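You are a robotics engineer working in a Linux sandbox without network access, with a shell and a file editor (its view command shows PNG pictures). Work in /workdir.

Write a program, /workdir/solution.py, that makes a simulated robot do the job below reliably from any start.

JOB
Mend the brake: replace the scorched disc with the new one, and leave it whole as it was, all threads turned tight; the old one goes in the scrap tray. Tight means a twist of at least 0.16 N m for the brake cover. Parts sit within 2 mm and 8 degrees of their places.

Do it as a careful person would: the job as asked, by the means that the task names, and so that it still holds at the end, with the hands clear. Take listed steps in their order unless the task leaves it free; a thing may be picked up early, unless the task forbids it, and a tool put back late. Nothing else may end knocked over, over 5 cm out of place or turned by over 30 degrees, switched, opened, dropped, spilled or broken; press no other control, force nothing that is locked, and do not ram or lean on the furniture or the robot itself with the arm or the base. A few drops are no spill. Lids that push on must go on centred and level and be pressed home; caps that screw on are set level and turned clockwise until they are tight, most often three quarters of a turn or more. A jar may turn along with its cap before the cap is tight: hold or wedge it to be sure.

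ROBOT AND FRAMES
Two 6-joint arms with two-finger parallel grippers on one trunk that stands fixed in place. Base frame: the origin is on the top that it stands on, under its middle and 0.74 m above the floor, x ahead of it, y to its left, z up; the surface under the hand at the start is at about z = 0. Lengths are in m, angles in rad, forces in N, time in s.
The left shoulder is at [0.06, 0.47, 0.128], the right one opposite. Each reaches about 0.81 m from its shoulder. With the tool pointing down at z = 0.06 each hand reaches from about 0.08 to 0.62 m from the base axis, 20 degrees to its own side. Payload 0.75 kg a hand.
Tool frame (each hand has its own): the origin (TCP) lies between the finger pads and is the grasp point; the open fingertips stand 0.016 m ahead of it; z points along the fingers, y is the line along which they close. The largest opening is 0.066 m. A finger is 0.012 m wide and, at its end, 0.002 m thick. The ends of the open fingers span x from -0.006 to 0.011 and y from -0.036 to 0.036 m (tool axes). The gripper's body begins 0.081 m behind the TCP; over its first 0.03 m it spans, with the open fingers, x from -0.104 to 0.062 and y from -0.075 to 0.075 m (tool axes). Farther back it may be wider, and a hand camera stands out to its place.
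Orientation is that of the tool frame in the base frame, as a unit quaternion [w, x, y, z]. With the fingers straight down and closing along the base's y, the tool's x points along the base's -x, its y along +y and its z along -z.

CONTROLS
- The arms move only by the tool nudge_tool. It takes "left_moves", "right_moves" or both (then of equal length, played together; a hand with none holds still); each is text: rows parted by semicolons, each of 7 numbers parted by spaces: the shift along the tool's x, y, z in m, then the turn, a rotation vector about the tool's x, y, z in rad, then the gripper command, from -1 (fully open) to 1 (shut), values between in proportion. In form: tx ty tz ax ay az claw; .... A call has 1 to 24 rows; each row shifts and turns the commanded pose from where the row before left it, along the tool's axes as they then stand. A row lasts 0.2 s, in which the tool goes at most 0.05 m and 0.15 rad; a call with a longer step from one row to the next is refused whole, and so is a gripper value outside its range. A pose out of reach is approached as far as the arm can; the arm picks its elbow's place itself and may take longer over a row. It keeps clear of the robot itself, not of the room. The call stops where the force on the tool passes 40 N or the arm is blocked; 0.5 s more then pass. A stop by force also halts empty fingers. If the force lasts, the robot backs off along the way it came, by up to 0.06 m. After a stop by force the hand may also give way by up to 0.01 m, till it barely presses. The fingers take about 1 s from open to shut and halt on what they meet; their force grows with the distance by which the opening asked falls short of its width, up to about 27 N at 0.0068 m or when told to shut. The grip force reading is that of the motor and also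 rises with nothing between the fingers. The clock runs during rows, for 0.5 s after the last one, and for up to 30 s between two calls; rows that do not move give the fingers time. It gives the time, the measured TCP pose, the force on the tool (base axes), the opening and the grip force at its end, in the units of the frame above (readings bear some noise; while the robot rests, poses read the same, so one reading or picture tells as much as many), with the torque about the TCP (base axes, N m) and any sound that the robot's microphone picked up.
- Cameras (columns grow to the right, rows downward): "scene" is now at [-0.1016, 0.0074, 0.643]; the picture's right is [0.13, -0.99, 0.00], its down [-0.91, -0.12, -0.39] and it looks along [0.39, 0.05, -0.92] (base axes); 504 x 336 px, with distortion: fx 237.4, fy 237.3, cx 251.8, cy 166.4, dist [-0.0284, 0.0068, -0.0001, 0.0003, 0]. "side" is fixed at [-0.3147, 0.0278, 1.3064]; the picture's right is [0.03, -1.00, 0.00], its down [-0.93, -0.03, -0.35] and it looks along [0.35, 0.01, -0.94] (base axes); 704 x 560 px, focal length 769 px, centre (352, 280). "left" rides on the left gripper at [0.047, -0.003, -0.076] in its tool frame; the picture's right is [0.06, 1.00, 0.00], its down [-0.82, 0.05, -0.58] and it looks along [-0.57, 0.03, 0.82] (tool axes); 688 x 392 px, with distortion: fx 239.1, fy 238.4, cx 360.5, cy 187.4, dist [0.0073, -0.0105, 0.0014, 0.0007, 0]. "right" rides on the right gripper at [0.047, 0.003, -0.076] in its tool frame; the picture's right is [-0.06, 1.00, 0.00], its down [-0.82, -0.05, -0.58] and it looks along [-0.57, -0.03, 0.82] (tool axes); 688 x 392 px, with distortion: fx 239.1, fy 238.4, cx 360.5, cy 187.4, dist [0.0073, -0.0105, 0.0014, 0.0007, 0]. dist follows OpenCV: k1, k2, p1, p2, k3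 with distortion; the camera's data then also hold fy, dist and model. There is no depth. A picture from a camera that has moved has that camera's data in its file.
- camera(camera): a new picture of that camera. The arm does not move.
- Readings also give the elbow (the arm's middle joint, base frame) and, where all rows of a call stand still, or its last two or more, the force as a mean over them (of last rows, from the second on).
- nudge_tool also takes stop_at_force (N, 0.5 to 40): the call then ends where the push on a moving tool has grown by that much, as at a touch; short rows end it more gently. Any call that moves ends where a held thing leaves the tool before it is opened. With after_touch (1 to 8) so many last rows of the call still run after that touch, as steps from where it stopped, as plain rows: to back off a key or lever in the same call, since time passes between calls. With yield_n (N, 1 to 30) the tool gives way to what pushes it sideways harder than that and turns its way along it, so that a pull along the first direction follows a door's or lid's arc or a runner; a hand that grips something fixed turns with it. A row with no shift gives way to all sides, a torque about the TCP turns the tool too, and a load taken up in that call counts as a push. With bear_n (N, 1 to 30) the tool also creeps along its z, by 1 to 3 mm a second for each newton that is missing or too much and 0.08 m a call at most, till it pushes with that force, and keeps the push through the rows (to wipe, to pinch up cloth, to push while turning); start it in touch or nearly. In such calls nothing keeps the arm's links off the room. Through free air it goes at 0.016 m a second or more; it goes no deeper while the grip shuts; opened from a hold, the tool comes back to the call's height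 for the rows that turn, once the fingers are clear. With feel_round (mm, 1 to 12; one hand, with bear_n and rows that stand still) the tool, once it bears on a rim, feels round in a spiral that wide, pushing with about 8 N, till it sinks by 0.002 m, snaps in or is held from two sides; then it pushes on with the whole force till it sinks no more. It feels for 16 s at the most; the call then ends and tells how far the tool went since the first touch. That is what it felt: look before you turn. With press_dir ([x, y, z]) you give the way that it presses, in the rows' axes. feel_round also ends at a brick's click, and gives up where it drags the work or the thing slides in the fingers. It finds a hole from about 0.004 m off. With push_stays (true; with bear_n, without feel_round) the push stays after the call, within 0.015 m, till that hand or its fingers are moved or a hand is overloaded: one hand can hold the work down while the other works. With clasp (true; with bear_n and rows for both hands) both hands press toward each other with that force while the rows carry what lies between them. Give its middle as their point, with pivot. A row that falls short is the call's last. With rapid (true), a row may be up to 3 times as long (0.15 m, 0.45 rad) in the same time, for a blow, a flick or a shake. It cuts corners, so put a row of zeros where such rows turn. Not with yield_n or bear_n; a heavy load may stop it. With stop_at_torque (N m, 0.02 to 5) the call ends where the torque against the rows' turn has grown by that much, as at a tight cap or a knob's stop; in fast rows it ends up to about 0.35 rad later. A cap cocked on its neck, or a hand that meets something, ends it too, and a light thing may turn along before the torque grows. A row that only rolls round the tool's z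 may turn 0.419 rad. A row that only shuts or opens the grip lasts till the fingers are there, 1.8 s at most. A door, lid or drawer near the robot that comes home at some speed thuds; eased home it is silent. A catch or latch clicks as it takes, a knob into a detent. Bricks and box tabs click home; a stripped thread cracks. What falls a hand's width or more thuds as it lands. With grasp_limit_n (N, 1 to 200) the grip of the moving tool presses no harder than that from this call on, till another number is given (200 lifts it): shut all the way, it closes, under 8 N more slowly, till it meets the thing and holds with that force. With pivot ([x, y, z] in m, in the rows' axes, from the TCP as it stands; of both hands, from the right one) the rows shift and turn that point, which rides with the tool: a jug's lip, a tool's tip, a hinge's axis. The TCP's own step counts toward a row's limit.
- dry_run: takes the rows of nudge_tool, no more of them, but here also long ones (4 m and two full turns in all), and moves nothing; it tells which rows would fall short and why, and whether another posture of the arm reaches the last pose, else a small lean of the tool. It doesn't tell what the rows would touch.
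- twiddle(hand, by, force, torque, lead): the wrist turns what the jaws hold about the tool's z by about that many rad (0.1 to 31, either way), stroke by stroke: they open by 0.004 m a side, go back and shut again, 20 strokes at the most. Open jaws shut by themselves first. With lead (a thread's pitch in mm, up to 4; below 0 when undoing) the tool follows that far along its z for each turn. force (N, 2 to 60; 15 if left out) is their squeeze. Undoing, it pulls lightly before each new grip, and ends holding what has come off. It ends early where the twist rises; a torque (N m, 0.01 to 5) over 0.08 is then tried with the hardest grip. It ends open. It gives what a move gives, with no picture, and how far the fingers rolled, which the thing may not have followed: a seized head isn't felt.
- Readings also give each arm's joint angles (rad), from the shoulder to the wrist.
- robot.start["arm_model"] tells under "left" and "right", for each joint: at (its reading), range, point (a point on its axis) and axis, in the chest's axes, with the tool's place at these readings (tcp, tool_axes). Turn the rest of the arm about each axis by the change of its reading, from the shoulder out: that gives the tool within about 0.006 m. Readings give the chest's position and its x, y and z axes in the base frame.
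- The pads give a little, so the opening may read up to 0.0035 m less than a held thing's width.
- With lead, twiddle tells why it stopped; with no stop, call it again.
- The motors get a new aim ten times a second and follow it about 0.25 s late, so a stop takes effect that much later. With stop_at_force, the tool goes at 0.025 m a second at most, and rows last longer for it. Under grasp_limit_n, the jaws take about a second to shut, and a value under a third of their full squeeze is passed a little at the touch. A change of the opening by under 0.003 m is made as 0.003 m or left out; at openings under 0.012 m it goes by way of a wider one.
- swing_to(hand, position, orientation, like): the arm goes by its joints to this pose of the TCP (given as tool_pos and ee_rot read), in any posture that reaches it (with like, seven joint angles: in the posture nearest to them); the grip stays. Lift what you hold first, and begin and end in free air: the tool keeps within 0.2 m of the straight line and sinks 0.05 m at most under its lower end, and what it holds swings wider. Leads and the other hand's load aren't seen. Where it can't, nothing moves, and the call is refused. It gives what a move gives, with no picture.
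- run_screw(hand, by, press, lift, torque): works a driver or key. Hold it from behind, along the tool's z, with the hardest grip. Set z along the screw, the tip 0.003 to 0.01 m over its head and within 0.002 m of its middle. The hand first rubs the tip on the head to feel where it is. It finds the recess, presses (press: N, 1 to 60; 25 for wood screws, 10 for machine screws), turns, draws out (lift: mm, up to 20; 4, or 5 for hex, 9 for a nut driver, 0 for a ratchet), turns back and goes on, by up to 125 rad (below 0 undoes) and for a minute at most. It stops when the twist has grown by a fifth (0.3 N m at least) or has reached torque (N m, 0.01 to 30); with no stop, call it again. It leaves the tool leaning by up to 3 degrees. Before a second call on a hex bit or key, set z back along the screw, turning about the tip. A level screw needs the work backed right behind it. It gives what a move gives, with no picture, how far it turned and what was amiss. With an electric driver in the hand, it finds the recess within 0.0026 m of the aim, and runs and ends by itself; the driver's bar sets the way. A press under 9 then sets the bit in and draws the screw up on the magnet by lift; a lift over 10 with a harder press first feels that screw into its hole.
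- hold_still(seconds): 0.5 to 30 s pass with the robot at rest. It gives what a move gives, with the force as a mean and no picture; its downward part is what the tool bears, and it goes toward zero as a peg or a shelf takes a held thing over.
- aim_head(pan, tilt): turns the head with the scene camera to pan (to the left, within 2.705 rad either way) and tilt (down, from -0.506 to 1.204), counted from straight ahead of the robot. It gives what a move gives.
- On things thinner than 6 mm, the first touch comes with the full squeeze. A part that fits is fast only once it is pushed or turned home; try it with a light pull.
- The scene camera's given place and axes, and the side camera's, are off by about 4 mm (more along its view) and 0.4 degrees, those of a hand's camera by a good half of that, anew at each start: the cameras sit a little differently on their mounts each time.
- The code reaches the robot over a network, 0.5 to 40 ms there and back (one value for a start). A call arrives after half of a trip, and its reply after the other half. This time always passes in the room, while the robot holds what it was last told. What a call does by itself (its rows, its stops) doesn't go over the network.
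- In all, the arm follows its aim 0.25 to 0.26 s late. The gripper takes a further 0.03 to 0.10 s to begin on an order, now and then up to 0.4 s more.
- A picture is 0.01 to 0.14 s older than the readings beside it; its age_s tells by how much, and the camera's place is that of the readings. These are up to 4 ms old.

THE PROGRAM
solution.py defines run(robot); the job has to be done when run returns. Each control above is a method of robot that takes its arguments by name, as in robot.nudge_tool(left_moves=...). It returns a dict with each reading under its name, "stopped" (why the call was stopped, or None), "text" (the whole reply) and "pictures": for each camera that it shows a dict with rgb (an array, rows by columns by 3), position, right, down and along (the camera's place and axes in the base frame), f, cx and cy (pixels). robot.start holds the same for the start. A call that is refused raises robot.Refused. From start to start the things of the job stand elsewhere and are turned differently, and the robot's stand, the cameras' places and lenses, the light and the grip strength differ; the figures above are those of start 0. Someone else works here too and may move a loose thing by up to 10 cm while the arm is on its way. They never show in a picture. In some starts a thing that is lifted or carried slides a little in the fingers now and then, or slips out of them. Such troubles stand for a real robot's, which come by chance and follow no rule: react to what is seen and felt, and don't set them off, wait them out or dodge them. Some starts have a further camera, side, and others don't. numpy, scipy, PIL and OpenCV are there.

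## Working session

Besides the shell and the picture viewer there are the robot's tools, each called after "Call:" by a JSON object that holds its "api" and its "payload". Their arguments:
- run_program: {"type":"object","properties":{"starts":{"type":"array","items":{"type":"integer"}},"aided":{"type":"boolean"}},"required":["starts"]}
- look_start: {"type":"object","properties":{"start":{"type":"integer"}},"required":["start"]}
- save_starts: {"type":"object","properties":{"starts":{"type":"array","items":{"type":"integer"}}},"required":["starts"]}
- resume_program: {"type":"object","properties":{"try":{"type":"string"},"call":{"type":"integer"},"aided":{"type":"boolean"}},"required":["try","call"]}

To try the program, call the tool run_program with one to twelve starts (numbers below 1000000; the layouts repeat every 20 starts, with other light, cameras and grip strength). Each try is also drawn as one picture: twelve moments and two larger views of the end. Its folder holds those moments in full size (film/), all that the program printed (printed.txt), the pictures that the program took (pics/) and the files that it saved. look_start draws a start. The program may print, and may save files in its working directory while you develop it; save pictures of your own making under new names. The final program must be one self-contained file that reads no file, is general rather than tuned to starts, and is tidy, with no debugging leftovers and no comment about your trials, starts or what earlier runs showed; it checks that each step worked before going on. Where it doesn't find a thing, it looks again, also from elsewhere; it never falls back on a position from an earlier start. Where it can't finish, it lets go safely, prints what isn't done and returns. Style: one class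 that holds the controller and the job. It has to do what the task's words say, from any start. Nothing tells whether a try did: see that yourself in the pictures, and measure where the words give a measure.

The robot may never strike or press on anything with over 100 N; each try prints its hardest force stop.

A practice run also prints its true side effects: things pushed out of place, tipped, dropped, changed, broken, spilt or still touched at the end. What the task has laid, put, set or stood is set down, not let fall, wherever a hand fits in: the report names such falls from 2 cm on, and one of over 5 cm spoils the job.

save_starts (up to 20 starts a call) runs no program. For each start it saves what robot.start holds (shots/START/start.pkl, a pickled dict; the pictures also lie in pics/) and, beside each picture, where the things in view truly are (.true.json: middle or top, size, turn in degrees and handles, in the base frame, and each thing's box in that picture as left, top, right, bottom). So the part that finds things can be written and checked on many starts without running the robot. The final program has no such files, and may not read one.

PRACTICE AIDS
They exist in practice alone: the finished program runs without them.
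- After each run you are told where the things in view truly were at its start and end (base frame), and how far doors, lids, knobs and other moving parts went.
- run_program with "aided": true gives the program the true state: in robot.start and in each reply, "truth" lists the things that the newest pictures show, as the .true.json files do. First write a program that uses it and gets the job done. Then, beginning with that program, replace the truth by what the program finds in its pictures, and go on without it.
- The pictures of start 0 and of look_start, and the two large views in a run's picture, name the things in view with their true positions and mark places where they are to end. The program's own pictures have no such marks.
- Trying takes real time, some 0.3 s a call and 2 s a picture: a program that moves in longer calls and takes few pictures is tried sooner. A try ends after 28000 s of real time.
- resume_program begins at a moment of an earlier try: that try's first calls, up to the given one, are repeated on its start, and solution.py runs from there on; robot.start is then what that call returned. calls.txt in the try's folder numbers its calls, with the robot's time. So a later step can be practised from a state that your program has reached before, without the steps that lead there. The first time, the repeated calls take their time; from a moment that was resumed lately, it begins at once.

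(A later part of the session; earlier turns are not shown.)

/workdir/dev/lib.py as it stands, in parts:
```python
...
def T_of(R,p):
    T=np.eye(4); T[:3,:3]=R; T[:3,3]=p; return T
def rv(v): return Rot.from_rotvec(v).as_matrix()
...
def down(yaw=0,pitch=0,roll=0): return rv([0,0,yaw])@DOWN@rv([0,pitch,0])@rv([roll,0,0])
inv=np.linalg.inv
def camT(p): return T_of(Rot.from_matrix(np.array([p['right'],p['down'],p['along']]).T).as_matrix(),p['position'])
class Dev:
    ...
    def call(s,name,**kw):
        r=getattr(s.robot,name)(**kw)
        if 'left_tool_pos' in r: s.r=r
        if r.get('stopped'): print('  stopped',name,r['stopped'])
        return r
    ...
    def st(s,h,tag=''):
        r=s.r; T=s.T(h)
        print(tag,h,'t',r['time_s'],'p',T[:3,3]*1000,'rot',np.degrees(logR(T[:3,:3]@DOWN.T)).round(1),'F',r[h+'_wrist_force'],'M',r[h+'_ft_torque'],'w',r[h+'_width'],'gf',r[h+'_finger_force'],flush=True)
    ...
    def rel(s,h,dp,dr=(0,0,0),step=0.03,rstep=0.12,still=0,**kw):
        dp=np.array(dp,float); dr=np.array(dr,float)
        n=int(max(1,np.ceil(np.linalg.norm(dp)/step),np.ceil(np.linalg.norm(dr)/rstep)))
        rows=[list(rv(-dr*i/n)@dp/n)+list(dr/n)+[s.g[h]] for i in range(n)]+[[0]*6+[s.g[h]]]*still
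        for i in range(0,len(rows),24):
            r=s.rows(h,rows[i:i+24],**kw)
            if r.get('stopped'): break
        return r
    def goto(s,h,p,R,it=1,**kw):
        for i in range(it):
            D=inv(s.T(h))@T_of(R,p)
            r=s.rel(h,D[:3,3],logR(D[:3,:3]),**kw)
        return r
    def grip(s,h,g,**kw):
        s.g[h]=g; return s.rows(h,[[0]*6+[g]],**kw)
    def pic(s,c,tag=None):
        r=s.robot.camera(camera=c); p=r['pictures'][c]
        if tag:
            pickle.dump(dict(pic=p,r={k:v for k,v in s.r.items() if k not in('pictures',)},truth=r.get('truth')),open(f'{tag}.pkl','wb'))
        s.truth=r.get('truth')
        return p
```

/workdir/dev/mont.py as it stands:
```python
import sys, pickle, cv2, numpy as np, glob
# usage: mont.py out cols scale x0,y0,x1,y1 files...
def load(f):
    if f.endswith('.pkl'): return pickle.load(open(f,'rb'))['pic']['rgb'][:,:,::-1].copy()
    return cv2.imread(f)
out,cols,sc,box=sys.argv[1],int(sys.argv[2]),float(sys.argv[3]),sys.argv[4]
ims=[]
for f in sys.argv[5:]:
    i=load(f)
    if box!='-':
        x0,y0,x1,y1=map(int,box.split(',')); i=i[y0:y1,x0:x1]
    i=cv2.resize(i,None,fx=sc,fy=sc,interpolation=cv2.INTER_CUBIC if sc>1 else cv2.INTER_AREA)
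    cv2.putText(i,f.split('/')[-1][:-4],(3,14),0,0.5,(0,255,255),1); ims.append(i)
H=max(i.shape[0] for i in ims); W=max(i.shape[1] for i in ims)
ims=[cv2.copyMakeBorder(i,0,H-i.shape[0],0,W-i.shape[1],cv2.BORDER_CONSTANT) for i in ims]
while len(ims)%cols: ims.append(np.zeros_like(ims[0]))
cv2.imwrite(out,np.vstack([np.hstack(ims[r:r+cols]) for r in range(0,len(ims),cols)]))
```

View /workdir/v/a.png

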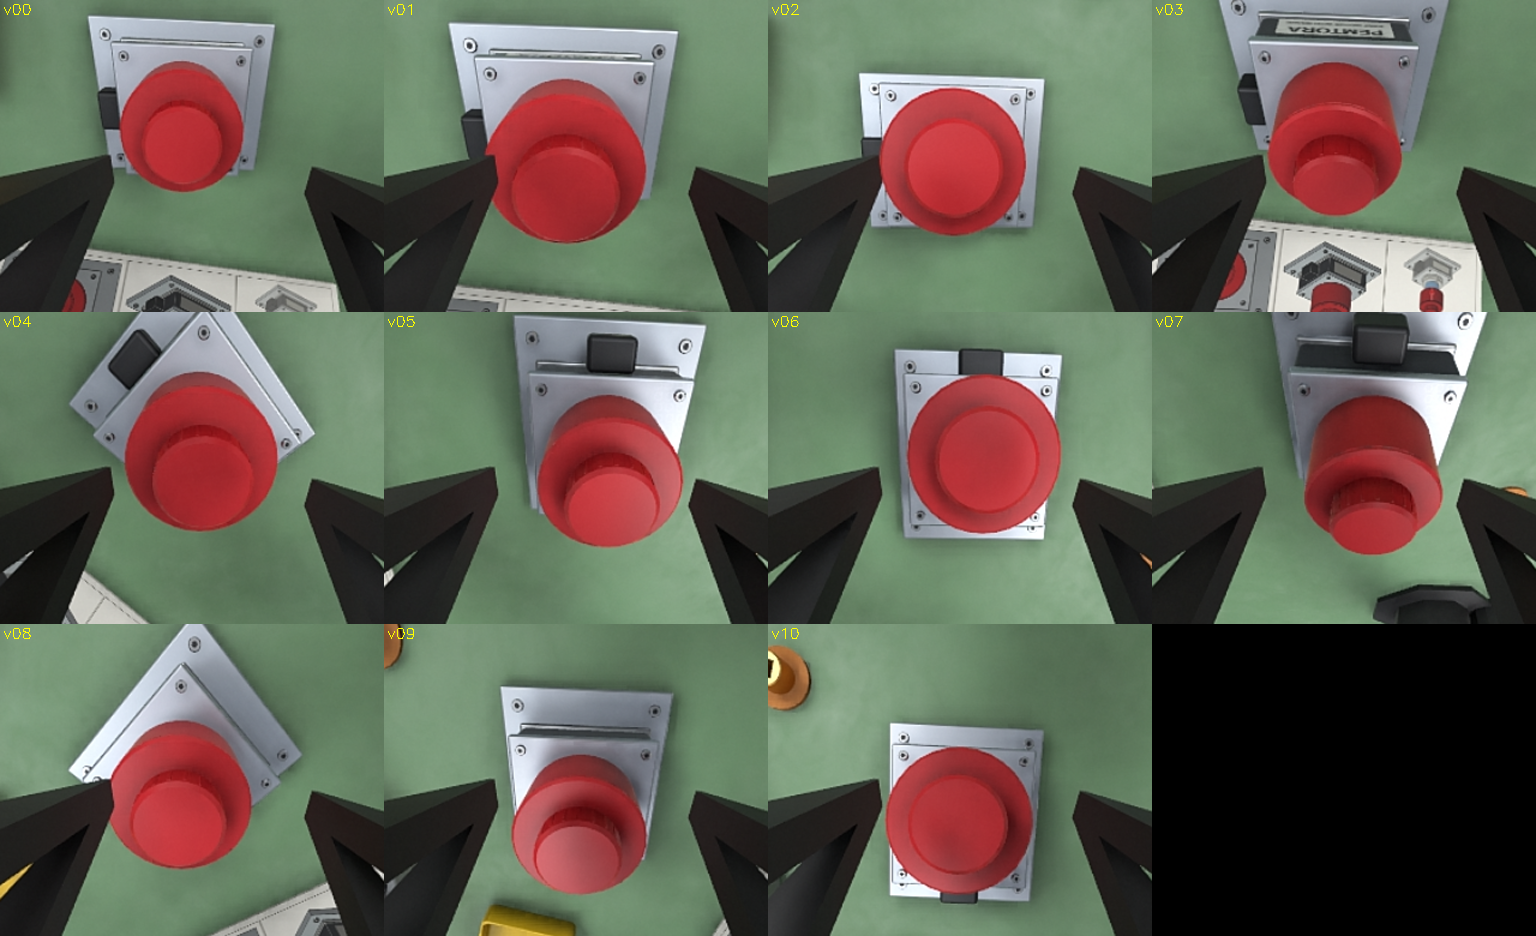

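```bash
cd /workdir; cat > dev/ba0.py <<'EOF'
import sys; sys.path.insert(0,'/workdir/dev')
from lib import *
from scipy.optimize import least_squares
obs={0:([(104,35),(259,42)],[(123,56),(241,61),(120,158),(242,164)]),
1:([(469,45),(658,51)],[(490,74),(640,78)]),
2:([(874,89),(1030,94),(881,216),(1022,216)],[(891,95),(1015,99),(897,208),(1004,211)]),
3:([(1238,8),(1428,15)],[(1264,57),(1404,62),(1404,142)]),
4:([(90,406),(297,434)],[(204,332),(109,438),(286,443)]),
5:([(531,338),(685,346)],[(541,389),(680,396)]),
6:([(910,367),(1047,371),(916,527),(1032,528)],[(916,386),(1047,390),(920,515),(1034,517)]),
7:([(1465,321)],[(1303,390),(1450,395)]),
8:([(194,644),(282,755),(88,772)],[(181,686),(266,783)]),
9:([(517,705),(655,711)],[(520,750),(645,755)]),
10:([(903,737),(1029,744)],[(903,756),(1026,763),(902,874),(1016,878)])}
def proj(p,Tcw,P):
    X=(Tcw[:3,:3]@P.T).T+Tcw[:3,3]
    K=np.array([[p['f'],0,p['cx']],[0,p['fy'],p['cy']],[0,0,1]])
    return cv2.projectPoints(X,np.zeros(3),np.zeros(3),K,np.array(p['dist']))[0][:,0]
B=np.array([0.205,0.07,0])
S=np.array([[1,1],[1,-1],[-1,1],[-1,-1]])
pics=[pickle.load(open(f'runs/003_start0/v{k:02d}.pkl','rb'))['pic'] for k in range(11)]
def pts(g): return [np.c_[S*g[:2],np.ones(4)*g[2]],np.c_[S*g[3:5],np.ones(4)*g[5]]]
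def uv(k,l): return np.array([((x-384*(k%4)+0.5)/1.2-0.5+190,(y-312*(k//4)+0.5)/1.2-0.5) for x,y in l])
g0=np.array([0.05,0.06,0.008,0.037,0.037,0.054])
assoc={}
for k in obs:
    T=camT(pics[k]); T[:3,3]-=B
    U=[proj(pics[k],inv(T),P) for P in pts(g0)]; O=[uv(k,l) for l in obs[k]]
    a=[np.argmin(np.linalg.norm(O[j][:,None]-U[j][None],axis=2),1) for j in range(2)]
    assoc[k]=a
def res(x):
    g=x[:6]; r=[]
    for k in obs:
        d=x[6+6*k:12+6*k]; T=camT(pics[k]); T[:3,3]-=B; T=T@T_of(rv(d[3:]),d[:3])
        for j,P in enumerate(pts(g)): r+=list((proj(pics[k],inv(T),P[assoc[k][j]])-uv(k,obs[k][j])).ravel()/0.5)
        r+=list(d[:3]/0.006)+list(d[3:]/0.07)
    r.append((g[5]-0.054)/0.001)
    return np.array(r)
s=least_squares(res,np.r_[g0,np.zeros(66)],loss='soft_l1')
print(s.x[:6]*1000,s.cost)
for k in obs:
    d=s.x[6+6*k:12+6*k]; T=camT(pics[k]); print(k,T[:3,:3]@d[:3]*1000,np.degrees(T[:3,:3]@d[3:]))
np.save('dev/ba0.npy',s.x)
EOF
python3 dev/ba0.py; python3 dev/mont.py v/a.png 2 3.5 230,0,460,210 runs/003_start0/v0[1379].pkl
```

```text
[48.3334 58.8852 14.7198 39.0548 39.4182 54.2301] 179.5206492776791
0 [2.7558 2.5315 2.6509] [ 3.4958 -0.8131 -1.2425]
1 [1.6063 1.9498 0.8265] [ 3.86   -1.6883 -1.379 ]
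2 [12.2836  2.361   2.9475] [ 2.7705  2.1206 -1.9438]
3 [-3.0414  3.6767 -2.562 ] [ 3.769  -4.1066 -0.6226]
4 [ 5.2793 -1.4357 -4.1446] [ 4.8626 -0.5888 -1.5598]
5 [12.7739 -1.5431 -5.5981] [ 5.0953  1.6911 -1.066 ]
6 [ 8.2456  5.2725 -4.5041] [ 2.5032  0.6685 -1.6471]
7 [ 7.2521 -0.0053 -4.5431] [ 5.0476  0.7537 -2.0342]
8 [3.7774 8.0536 1.5773] [ 2.1156 -0.4998 -1.5217]
9 [ 9.7214 13.1459  0.7622] [ 0.637   1.4326 -1.4608]
10 [4.5894 5.316  3.7343] [ 2.76    0.3683 -0.5263]
```

View /workdir/v/a.png

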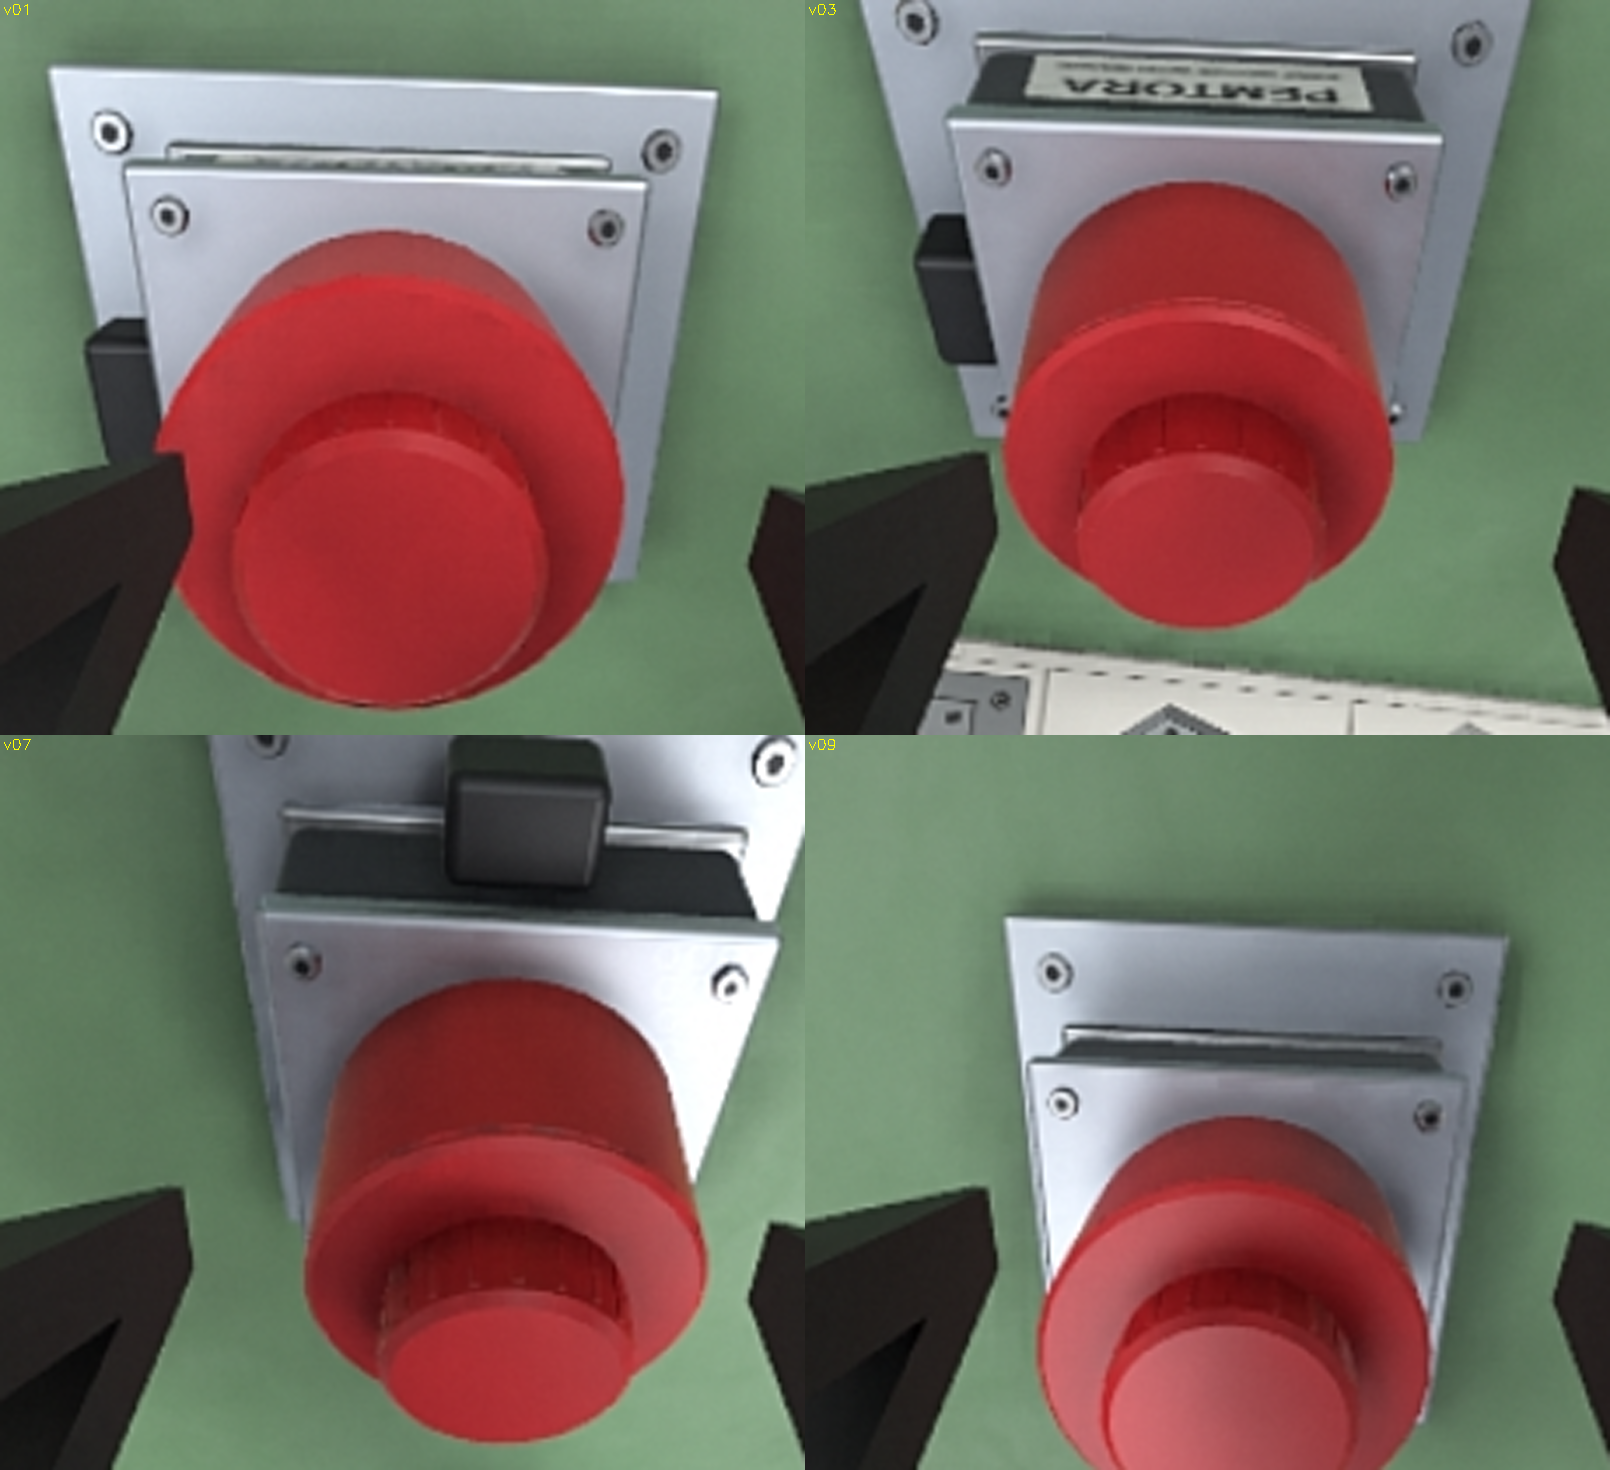

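```bash
cd /workdir; cat > solution.py <<'EOF'
import sys; sys.path.insert(0,'/workdir/dev')
from lib import *
def run(robot):
    d=Dev(robot); h='left'
    d.call('swing_to',hand='right',position=[0.15,-0.3,0.25],orientation=[0,0,1,0])
    E=rv(np.radians([3.8,-1.5,-1.4])); e=np.array([0.0039,0.0058,0.002])
    def go(p,yaw=0,pitch=0,**kw): d.goto(h,np.array(p)-e,E.T@down(yaw,pitch),still=2,**kw)
    go([0.25,0.2,0.3]); go([0.205,0.07,0.16],it=2); d.pic(h,'a0')
    go([0.205,0.07,0.121],it=2); d.pic(h,'a1'); d.st(h)
    d.grip(h,1); d.st(h,'gripped'); d.pic(h,'a2')
    for i in range(4):
        r=d.call('twiddle',hand=h,by=-3.0,force=25,lead=-2); print(r['text'].split('left_tool_pos')[0]); print({k:v for k,v in r.items() if k not in robot.start and k!='truth'}); d.st(h,'tw'); d.pic(h,f'a3{i}'); print([t for t in d.truth if 'cover' in t['name']])
        if r[h+'_finger_force']>5: break
EOF
```

```text
(no output)
```

Call:
{"api": "run_program", "payload": {"starts": [0], "aided": true}}

```text
start 0: the program ran to its end; ended at 178 s after 16 calls; force stops 0; side effects: brake cover is still touched; picture: runs/004_start0/film.png
truly, at the start (base frame, m): disc middle [0.059, 0.17, 0.011], turned 77.0 degrees; brake cover middle [0.205, 0.07, 0.086], turned -90.0 degrees; brake tray top [0.136, -0.147, 0.004], turned -105.0 degrees; brake leaflet middle [0.486, 0.053, 0.133], turned -101.0 degrees; scrap tray middle [0.136, -0.147, 0.014], turned -105.0 degrees
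truly, at the end (base frame, m): disc middle [0.059, 0.17, 0.011], turned 77.0 degrees; brake cover middle [0.205, 0.07, 0.088], turned -21.0 degrees; brake tray top [0.136, -0.147, 0.004], turned -105.0 degrees; brake leaflet middle [0.486, 0.053, 0.133], turned -101.0 degrees; scrap tray middle [0.136, -0.147, 0.014], turned -105.0 degrees
 left t 9.9 p [199.7  62.4 118.9] rot [-4.4  1.4  1.1] F [1.1, -5.0, 9.0] M [0.34, 0.09, -0.05] w 0.0657 gf 0.0
gripped left t 11.5 p [200.3  61.2 119. ] rot [-4.5  1.4  1.3] F [1.8, -6.0, 5.3] M [0.58, 0.03, 0.1] w 0.0429 gf 26.8
time_s: 56.5

{'left_mean force': [-0.78, 0.68, 1.07], 'right_mean force': [0.07, 0.56, 0.09], 'fingers rolled': -3.002, 'strokes': 5}
tw left t 56.5 p [195.4  60.2 120.3] rot [-2.3  3.3 75.1] F [-0.3, 1.2, -1.2] M [-0.07, 0.0, 0.05] w 0.0657 gf 0.1
[{'name': 'brake cover', 'centre': [0.205, 0.07, 0.087], 'size': [0.074, 0.074, 0.064], 'yaw': 77.0, 'tilt': 0, 'foot_top_z': [0.055, 0.119]}]
time_s: 124.8

{'left_mean force': [0.04, 0.28, 0.06], 'right_mean force': [-0.15, -0.05, 0.01], 'fingers rolled': -2.304, 'strokes': 4}
tw left t 124.8 p [197.6  59.  128.5] rot [-2.   4.  75.8] F [0.6, -0.4, -0.4] M [0.05, 0.05, -0.02] w 0.066 gf 0.0
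[{'name': 'brake cover', 'centre': [0.205, 0.07, 0.087], 'size': [0.074, 0.074, 0.064], 'yaw': -152.0, 'tilt': 0, 'foot_top_z': [0.055, 0.119]}]
  stopped twiddle the grip shut on nothing
time_s: 178.2

{'left_mean force': [0.47, -1.94, 1.88], 'right_mean force': [-0.22, 0.01, 0.18], 'fingers rolled': -2.269, 'strokes': 2}
tw left t 178.2 p [217.4  61.1 138.6] rot [ -1.7   6.5 107.9] F [0.8, -1.9, 1.8] M [0.06, 0.02, 0.02] w 0.0 gf 20.9
[{'name': 'brake cover', 'centre': [0.205, 0.07, 0.088], 'size': [0.074, 0.074, 0.064], 'yaw': -21.0, 'tilt': 0, 'foot_top_z': [0.056, 0.12]}]
```

```bash
cd /workdir; python3 dev/mont.py v/a.png 3 1.1 130,0,590,330 runs/004_start0/a*.pkl
```

```text
(no output)
```

View /workdir/v/a.png

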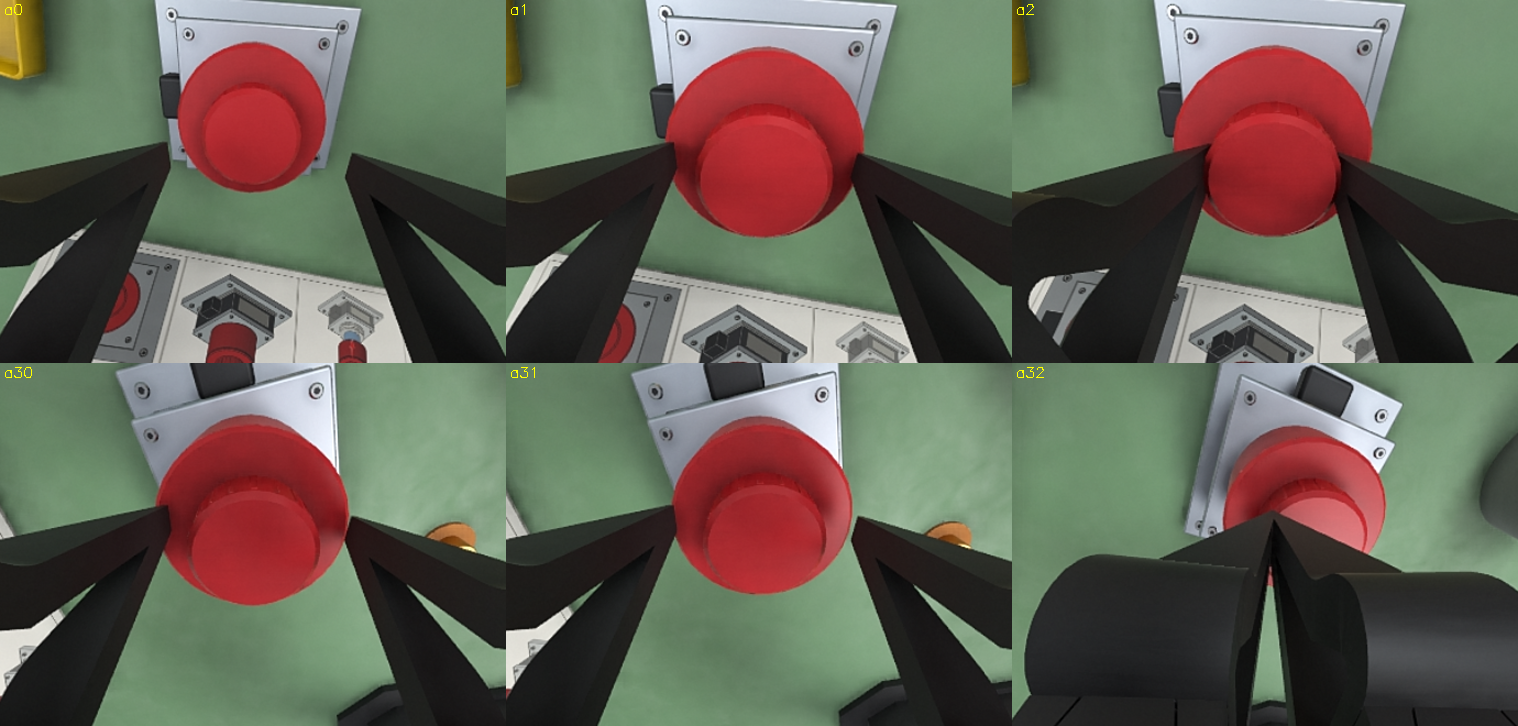

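```bash
cd /workdir; cat > solution.py <<'EOF'
import sys; sys.path.insert(0,'/workdir/dev')
from lib import *
def run(robot):
    d=Dev(robot); h='left'
    d.call('swing_to',hand='right',position=[0.15,-0.3,0.25],orientation=[0,0,1,0])
    E=rv(np.radians([3.0,0.5,-1.4])); e=np.array([0.0039,0.0058,0.002])
    def go(p,yaw=0,pitch=0,**kw): d.goto(h,np.array(p)-e,E.T@down(yaw,pitch),still=2,**kw)
    def cov(tag):
        d.st(h,tag); print('    j6',d.r['left_joint angles'][6],[(t['centre'],t['yaw'],t['tilt']) for t in d.r['truth'] if 'cover' in t['name']])
    go([0.25,0.2,0.3]); go([0.205,0.07,0.16],it=2)
    go([0.205,0.07,0.16],-1.57,it=2);go([0.205,0.07,0.16],-3.0,it=2); d.pic(h,'a0')
    go([0.205,0.07,0.119],-3.0,it=2); d.pic(h,'a1'); d.st(h)
    for s in range(3):
        d.grip(h,1); cov('gripped')
        for i in range(4):
            d.rel(h,[0,0,-0.002*1.1/6.28],[0,0,-1.1],rstep=0.3); cov('turn')
        d.pic(h,f'b{s}')
        z=d.T(h)[2,3]
        d.rel(h,[0,0,-0.008],still=2); cov('pull'); 
        d.pic(h,f'c{s}')
        if [t for t in d.r['truth'] if 'cover' in t['name']][0]['centre'][2]>0.091: break
        d.rel(h,[0,0,0.008],still=2); cov('back')
        d.grip(h,-1); cov('open')
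        d.rel(h,[0,0,0],[0,0,4.4],rstep=0.4); go([0.205,0.07,0.120],-3.0,it=2)
    d.rel(h,[0,0,-0.06]); cov('up'); d.pic(h,'d0'); d.pic('scene','d1')
EOF
```

```text
(no output)
```

Call:
{"api": "run_program", "payload": {"starts": [0], "aided": true}}

```text
start 0: the program ran to its end; ended at 66 s after 54 calls; force stops 0; side effects: none; picture: runs/005_start0/film.png
truly, at the start (base frame, m): disc middle [0.059, 0.17, 0.011], turned 77.0 degrees; brake cover middle [0.205, 0.07, 0.086], turned -90.0 degrees; brake tray top [0.136, -0.147, 0.004], turned -105.0 degrees; brake leaflet middle [0.486, 0.053, 0.133], turned -101.0 degrees; scrap tray middle [0.136, -0.147, 0.014], turned -105.0 degrees
truly, at the end (base frame, m): disc middle [0.059, 0.17, 0.011], turned 77.0 degrees; brake cover middle [0.205, 0.07, 0.086], turned -67.0 degrees; brake tray top [0.136, -0.147, 0.004], turned -105.0 degrees; scrap tray middle [0.136, -0.147, 0.014], turned -105.0 degrees; brake leaflet middle [0.486, 0.053, 0.133], turned -101.0 degrees
rot [ -2.6  -0.7 -45.3] F [-2.7, -0.4, 8.4] M [-0.15, 0.34, -0.09] w 0.0423 gf 27.1
    j6 0.443 [([0.205, 0.07, 0.087], 57.0, 0)]
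turn left t 40.0 p [193.4  60.  119.2] rot [-3.6  0.6 17.1] F [-1.3, -7.4, 3.2] M [0.6, 0.29, -0.09] w 0.0423 gf 26.9
    j6 1.538 [([0.205, 0.07, 0.087], 119.0, 0)]
turn left t 41.3 p [196.7  57.1 119.8] rot [-4.   2.5 80.1] F [0.6, -10.9, 2.5] M [0.11, 0.02, -0.08] w 0.0423 gf 26.6
    j6 2.635 [([0.205, 0.07, 0.087], -178.0, 0)]
pull left t 42.5 p [196.7  57.1 119.9] rot [-3.7  2.4 80.2] F [-0.2, -9.7, -11.0] M [-0.6, -0.28, -0.07] w 0.0423 gf 26.8
    j6 2.641 [([0.205, 0.07, 0.087], -178.0, 0)]
back left t 43.6 p [196.7  57.1 119.8] rot [-3.7  2.4 80.2] F [-1.0, -8.4, 3.0] M [-0.06, -0.03, -0.11] w 0.0423 gf 26.9
    j6 2.642 [([0.205, 0.07, 0.087], -178.0, 0)]
open left t 44.5 p [208.   63.8 119.7] rot [-3.3  1.4 82. ] F [2.6, -3.7, 5.0] M [-0.08, 0.15, 0.02] w 0.0657 gf 0.1
    j6 2.649 [([0.205, 0.07, 0.087], 165.0, 0)]
gripped left t 51.1 p [198.1  61.  118.8] rot [   0.5   -5.8 -171.3] F [5.9, -8.0, 2.6] M [0.15, -0.08, 0.05] w 0.0423 gf 27.2
    j6 -1.758 [([0.205, 0.07, 0.086], -73.0, 0)]
turn left t 52.4 p [197.6  61.4 119. ] rot [  -1.7   -4.  -109.4] F [5.1, -5.7, 1.8] M [-0.33, -0.73, -0.1] w 0.0423 gf 26.7
    j6 -0.672 [([0.205, 0.07, 0.087], -11.0, 0)]
turn left t 53.7 p [196.8  61.5 119.2] rot [ -3.2  -2.1 -46.3] F [6.7, -8.2, 1.6] M [0.28, -0.43, -0.08] w 0.0423 gf 27.0
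    j6 0.429 [([0.205, 0.07, 0.087], 52.0, 0)]
turn left t 55.0 p [196.6  60.7 119.8] rot [-3.7 -0.1 16.9] F [6.9, -11.2, -0.2] M [0.77, 0.09, -0.15] w 0.0423 gf 27.0
    j6 1.534 [([0.205, 0.07, 0.087], 115.0, 0)]
turn left t 56.5 p [197.1  60.2 120.1] rot [-3.7  2.  79.8] F [6.5, -11.8, 1.2] M [-0.01, -0.46, -0.09] w 0.0423 gf 26.7
    j6 2.634 [([0.205, 0.07, 0.087], 178.0, 0)]
pull left t 57.7 p [197.1  60.2 120.2] rot [-3.6  2.  80.1] F [6.3, -10.4, -12.8] M [-0.57, -0.3, -0.1] w 0.0423 gf 27.1
    j6 2.637 [([0.205, 0.07, 0.087], 179.0, 0)]
back left t 58.8 p [197.   60.2 120.2] rot [-3.6  2.  80.1] F [7.3, -12.3, 0.6] M [0.04, -0.11, -0.1] w 0.0423 gf 27.1
    j6 2.637 [([0.205, 0.07, 0.087], 179.0, 0)]
open left t 59.9 p [187.7  63.9 120. ] rot [-1.9  2.1 79.4] F [1.4, -4.6, 7.7] M [-0.02, -0.22, -0.02] w 0.066 gf 0.2
    j6 2.637 [([0.205, 0.07, 0.087], 177.0, 0)]
up left t 65.8 p [197.1  66.  161.5] rot [  -0.7   -2.4 -171.3] F [-0.7, -0.7, -2.2] M [-0.01, 0.01, 0.01] w 0.066 gf 0.1
    j6 -1.756 [([0.205, 0.07, 0.086], -67.0, 0)]
```

```bash
cd /workdir; sed -E 's/ M \[/ M[/; s/ gf.*//' runs/005_start0/printed.txt | paste - - | head -3; cut -c1-170 runs/005_start0/printed.txt | head -28
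```

```text
 left t 19.1 p [201.   63.6 118.4] rot [   0.5   -5.  -170.4] F [-0.6, -0.2, 6.7] M[-0.09, 0.0, 0.01] w 0.066	gripped left t 20.9 p [201.2  61.9 118.7] rot [   0.7   -5.6 -170.4] F [-1.4, 0.6, 3.2] M[-0.38, -0.07, -0.03] w 0.0423
    j6 -1.745 [([0.205, 0.07, 0.086], -90.0, 0)]	turn left t 22.3 p [198.7  64.6 118.7] rot [  -1.5   -3.2 -108.4] F [-1.0, 0.4, 9.6] M[-0.17, -0.05, -0.08] w 0.0423
    j6 -0.658 [([0.205, 0.07, 0.086], -28.0, 0)]	turn left t 23.7 p [194.8  64.  118.9] rot [ -2.7  -1.4 -45.7] F [-3.6, -0.1, 8.3] M[0.31, -0.05, -0.09] w 0.0423
 left t 19.1 p [201.   63.6 118.4] rot [   0.5   -5.  -170.4] F [-0.6, -0.2, 6.7] M [-0.09, 0.0, 0.01] w 0.066 gf 0.1
gripped left t 20.9 p [201.2  61.9 118.7] rot [   0.7   -5.6 -170.4] F [-1.4, 0.6, 3.2] M [-0.38, -0.07, -0.03] w 0.0423 gf 26.8
    j6 -1.745 [([0.205, 0.07, 0.086], -90.0, 0)]
turn left t 22.3 p [198.7  64.6 118.7] rot [  -1.5   -3.2 -108.4] F [-1.0, 0.4, 9.6] M [-0.17, -0.05, -0.08] w 0.0423 gf 26.0
    j6 -0.658 [([0.205, 0.07, 0.086], -28.0, 0)]
turn left t 23.7 p [194.8  64.  118.9] rot [ -2.7  -1.4 -45.7] F [-3.6, -0.1, 8.3] M [0.31, -0.05, -0.09] w 0.0423 gf 26.6
    j6 0.442 [([0.205, 0.07, 0.087], 35.0, 0)]
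turn left t 25.0 p [193.6  60.5 119.5] rot [-4.   0.2 16.9] F [-0.4, -7.6, 7.4] M [0.93, 0.32, -0.16] w 0.0423 gf 26.9
    j6 1.538 [([0.205, 0.07, 0.087], 97.0, 0)]
turn left t 26.3 p [196.6  57.7 119.8] rot [-4.5  2.5 80.2] F [0.3, -10.0, 2.5] M [0.04, -0.1, -0.06] w 0.0423 gf 26.9
    j6 2.642 [([0.205, 0.07, 0.087], 160.0, 0)]
pull left t 27.5 p [196.7  57.7 119.8] rot [-4.1  2.4 80.4] F [0.4, -7.0, -8.5] M [-0.51, -0.31, -0.08] w 0.0423 gf 26.6
    j6 2.644 [([0.205, 0.07, 0.087], 161.0, 0)]
back left t 28.6 p [196.7  57.7 119.8] rot [-4.1  2.4 80.4] F [1.0, -12.3, 6.2] M [0.07, -0.04, -0.08] w 0.0423 gf 27.3
    j6 2.644 [([0.205, 0.07, 0.087], 161.0, 0)]
open left t 29.5 p [207.6  62.8 119.9] rot [-4.2  2.  81.8] F [3.8, -5.5, 7.3] M [-0.06, 0.18, 0.02] w 0.0654 gf 0.0
    j6 2.649 [([0.205, 0.07, 0.087], 148.0, 0)]
gripped left t 36.1 p [201.3  62.  118.6] rot [   0.7   -5.3 -170.9] F [-0.4, -5.3, 4.0] M [-0.02, -0.04, -0.06] w 0.0423 gf 26.3
    j6 -1.752 [([0.205, 0.07, 0.086], -69.0, 0)]
turn left t 37.4 p [199.2  65.2 118.5] rot [  -1.2   -2.7 -108.6] F [-3.5, 1.4, 7.9] M [-0.25, -0.39, -0.16] w 0.0423 gf 26.7
    j6 -0.663 [([0.205, 0.07, 0.087], -7.0, 0)]
turn left t 38.7 p [194.5  64.1 118.8] rot [ -2.6  -0.7 -45.3] F [-2.7, -0.4, 8.4] M [-0.15, 0.34, -0.09] w 0.0423 gf 27.1
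    j6 0.443 [([0.205, 0.07, 0.087], 57.0, 0)]
turn left t 40.0 p [193.4  60.  119.2] rot [-3.6  0.6 17.1] F [-1.3, -7.4, 3.2] M [0.6, 0.29, -0.09] w 0.0423 gf 26.9
    j6 1.538 [([0.205, 0.07, 0.087], 119.0, 0)]
turn left t 41.3 p [196.7  57.1 119.8] rot [-4.   2.5 80.1] F [0.6, -10.9, 2.5] M [0.11, 0.02, -0.08] w 0.0423 gf 26.6
    j6 2.635 [([0.205, 0.07, 0.087], -178.0, 0)]
pull left t 42.5 p [196.7  57.1 119.9] rot [-3.7  2.4 80.2] F [-0.2, -9.7, -11.0] M [-0.6, -0.28, -0.07] w 0.0423 gf 26.8
```

```bash
cd /workdir; cat > dev/col.py <<'EOF'
import cv2, numpy as np, pickle
for s in range(20):
    d=pickle.load(open(f'shots/{s}/start.pkl','rb')); out=[]
    for c in ('left','right','scene'):
        p=d['pictures'][c]; im=p['rgb'].astype(np.float32); R,G,B=im.transpose(2,0,1)
        m=(G>1.12*R)&(G>1.08*B)&(G>45)
        t=np.median(im[m],0)
        hp=cv2.GaussianBlur(G,(0,0),2)-G
        me=cv2.erode(m.astype(np.uint8),np.ones((15,15)))>0
        out.append(f"{c[0]} {t} n{hp[me].std():.1f} f{p['f']:.0f} {p['cx']:.0f},{p['cy']:.0f} {p['rgb'].shape[:2]}")
    print(s,' | '.join(out))
EOF
python3 dev/col.py; python3 - <<'EOF'
import cv2, numpy as np
ims=[]
for s,c in [(0,'left'),(13,'left'),(13,'right'),(10,'right'),(17,'left'),(1,'right')]:
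    i=cv2.imread(f'/workdir/shots/{s}/pics/000_{c}.png')[100:230,220:500].astype(float)
    i=(255*(i/255)**0.5).astype(np.uint8)
    ims.append(cv2.resize(i,None,fx=2.7,fy=2.7,interpolation=cv2.INTER_CUBIC))
cv2.imwrite('/workdir/v/a.png',np.vstack([np.hstack(ims[k:k+2]) for k in (0,2,4)]))
EOF
```

```text
0 l [108. 139. 107.] n0.8 f239 360,187 (392, 688) | r [101. 132. 104.] n0.7 f239 360,187 (392, 688) | s [ 98. 126.  99.] n0.8 f237 252,166 (336, 504)
1 l [105. 138. 106.] n2.3 f239 360,187 (392, 688) | r [ 78. 103.  78.] n0.9 f239 360,187 (392, 688) | s [ 96. 123.  93.] n0.9 f267 252,166 (336, 504)
2 l [121. 155. 120.] n2.2 f239 360,187 (392, 688) | r [119. 155. 118.] n1.5 f239 360,187 (392, 688) | s [ 96. 126.  93.] n0.9 f220 252,166 (336, 504)
3 l [ 89. 110.  83.] n2.1 f239 360,187 (392, 688) | r [ 98. 123.  90.] n2.4 f239 360,187 (392, 688) | s [ 92. 116.  88.] n1.1 f269 252,166 (336, 504)
4 l [122. 151. 117.] n0.7 f239 360,187 (392, 688) | r [107. 133. 106.] n1.9 f239 360,187 (392, 688) | s [113. 146. 114.] n1.0 f275 252,166 (336, 504)
5 l [ 95. 131. 103.] n0.8 f239 360,187 (392, 688) | r [ 98. 132. 102.] n0.9 f239 360,187 (392, 688) | s [101. 138. 107.] n1.7 f273 252,166 (336, 504)
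6 l [ 94. 120.  90.] n1.6 f239 360,187 (392, 688) | r [ 90. 113.  84.] n1.5 f239 360,187 (392, 688) | s [ 89. 110.  81.] n1.0 f264 252,166 (336, 504)
7 l [124. 155. 119.] n1.2 f239 360,187 (392, 688) | r [104. 130.  99.] n0.8 f239 360,187 (392, 688) | s [106. 134. 103.] n1.5 f214 252,166 (336, 504)
8 l [ 91. 124.  97.] n0.8 f239 360,187 (392, 688) | r [115. 148. 114.] n0.8 f239 360,187 (392, 688) | s [ 91. 122.  95.] n0.9 f236 252,166 (336, 504)
9 l [116. 145. 109.] n1.9 f239 360,187 (392, 688) | r [132. 165. 129.] n1.1 f239 360,187 (392, 688) | s [105. 136. 103.] n1.3 f249 252,166 (336, 504)
10 l [ 93. 124. 104.] n0.7 f239 360,187 (392, 688) | r [ 99. 137. 115.] n0.8 f239 360,187 (392, 688) | s [ 85. 113.  90.] n1.0 f211 252,166 (336, 504)
11 l [118. 155. 120.] n1.4 f239 360,187 (392, 688) | r [123. 154. 118.] n0.7 f239 360,187 (392, 688) | s [106. 139. 102.] n1.4 f234 252,166 (336, 504)
12 l [113. 149. 116.] n2.2 f239 360,187 (392, 688) | r [110. 142. 110.] n0.8 f239 360,187 (392, 688) | s [ 95. 126.  96.] n0.9 f228 252,166 (336, 504)
13 l [102. 136. 106.] n0.7 f239 360,187 (392, 688) | r [ 98. 140. 114.] n0.7 f239 360,187 (392, 688) | s [101. 133. 104.] n0.8 f261 252,166 (336, 504)
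14 l [ 81. 105.  79.] n0.8 f239 360,187 (392, 688) | r [ 97. 123.  93.] n0.9 f239 360,187 (392, 688) | s [ 90. 115.  87.] n1.8 f214 252,166 (336, 504)
15 l [ 91. 122.  94.] n1.1 f239 360,187 (392, 688) | r [132. 164. 122.] n1.4 f239 360,187 (392, 688) | s [ 98. 133. 102.] n1.6 f218 252,166 (336, 504)
16 l [109. 146. 116.] n1.2 f239 360,187 (392, 688) | r [107. 146. 115.] n1.4 f239 360,187 (392, 688) | s [ 90. 120.  93.] n1.0 f244 252,166 (336, 504)
17 l [102. 124.  92.] n0.7 f239 360,187 (392, 688) | r [125. 152. 113.] n1.3 f239 360,187 (392, 688) | s [114. 143. 107.] n0.8 f243 252,166 (336, 504)
18 l [106. 138. 107.] n2.2 f239 360,187 (392, 688) | r [106. 143. 112.] n2.4 f239 360,187 (392, 688) | s [100. 130. 101.] n1.1 f259 252,166 (336, 504)
19 l [107. 137. 100.] n0.9 f239 360,187 (392, 688) | r [109. 139. 100.] n2.1 f239 360,187 (392, 688) | s [ 94. 116.  81.] n1.1 f204 252,166 (336, 504)
```

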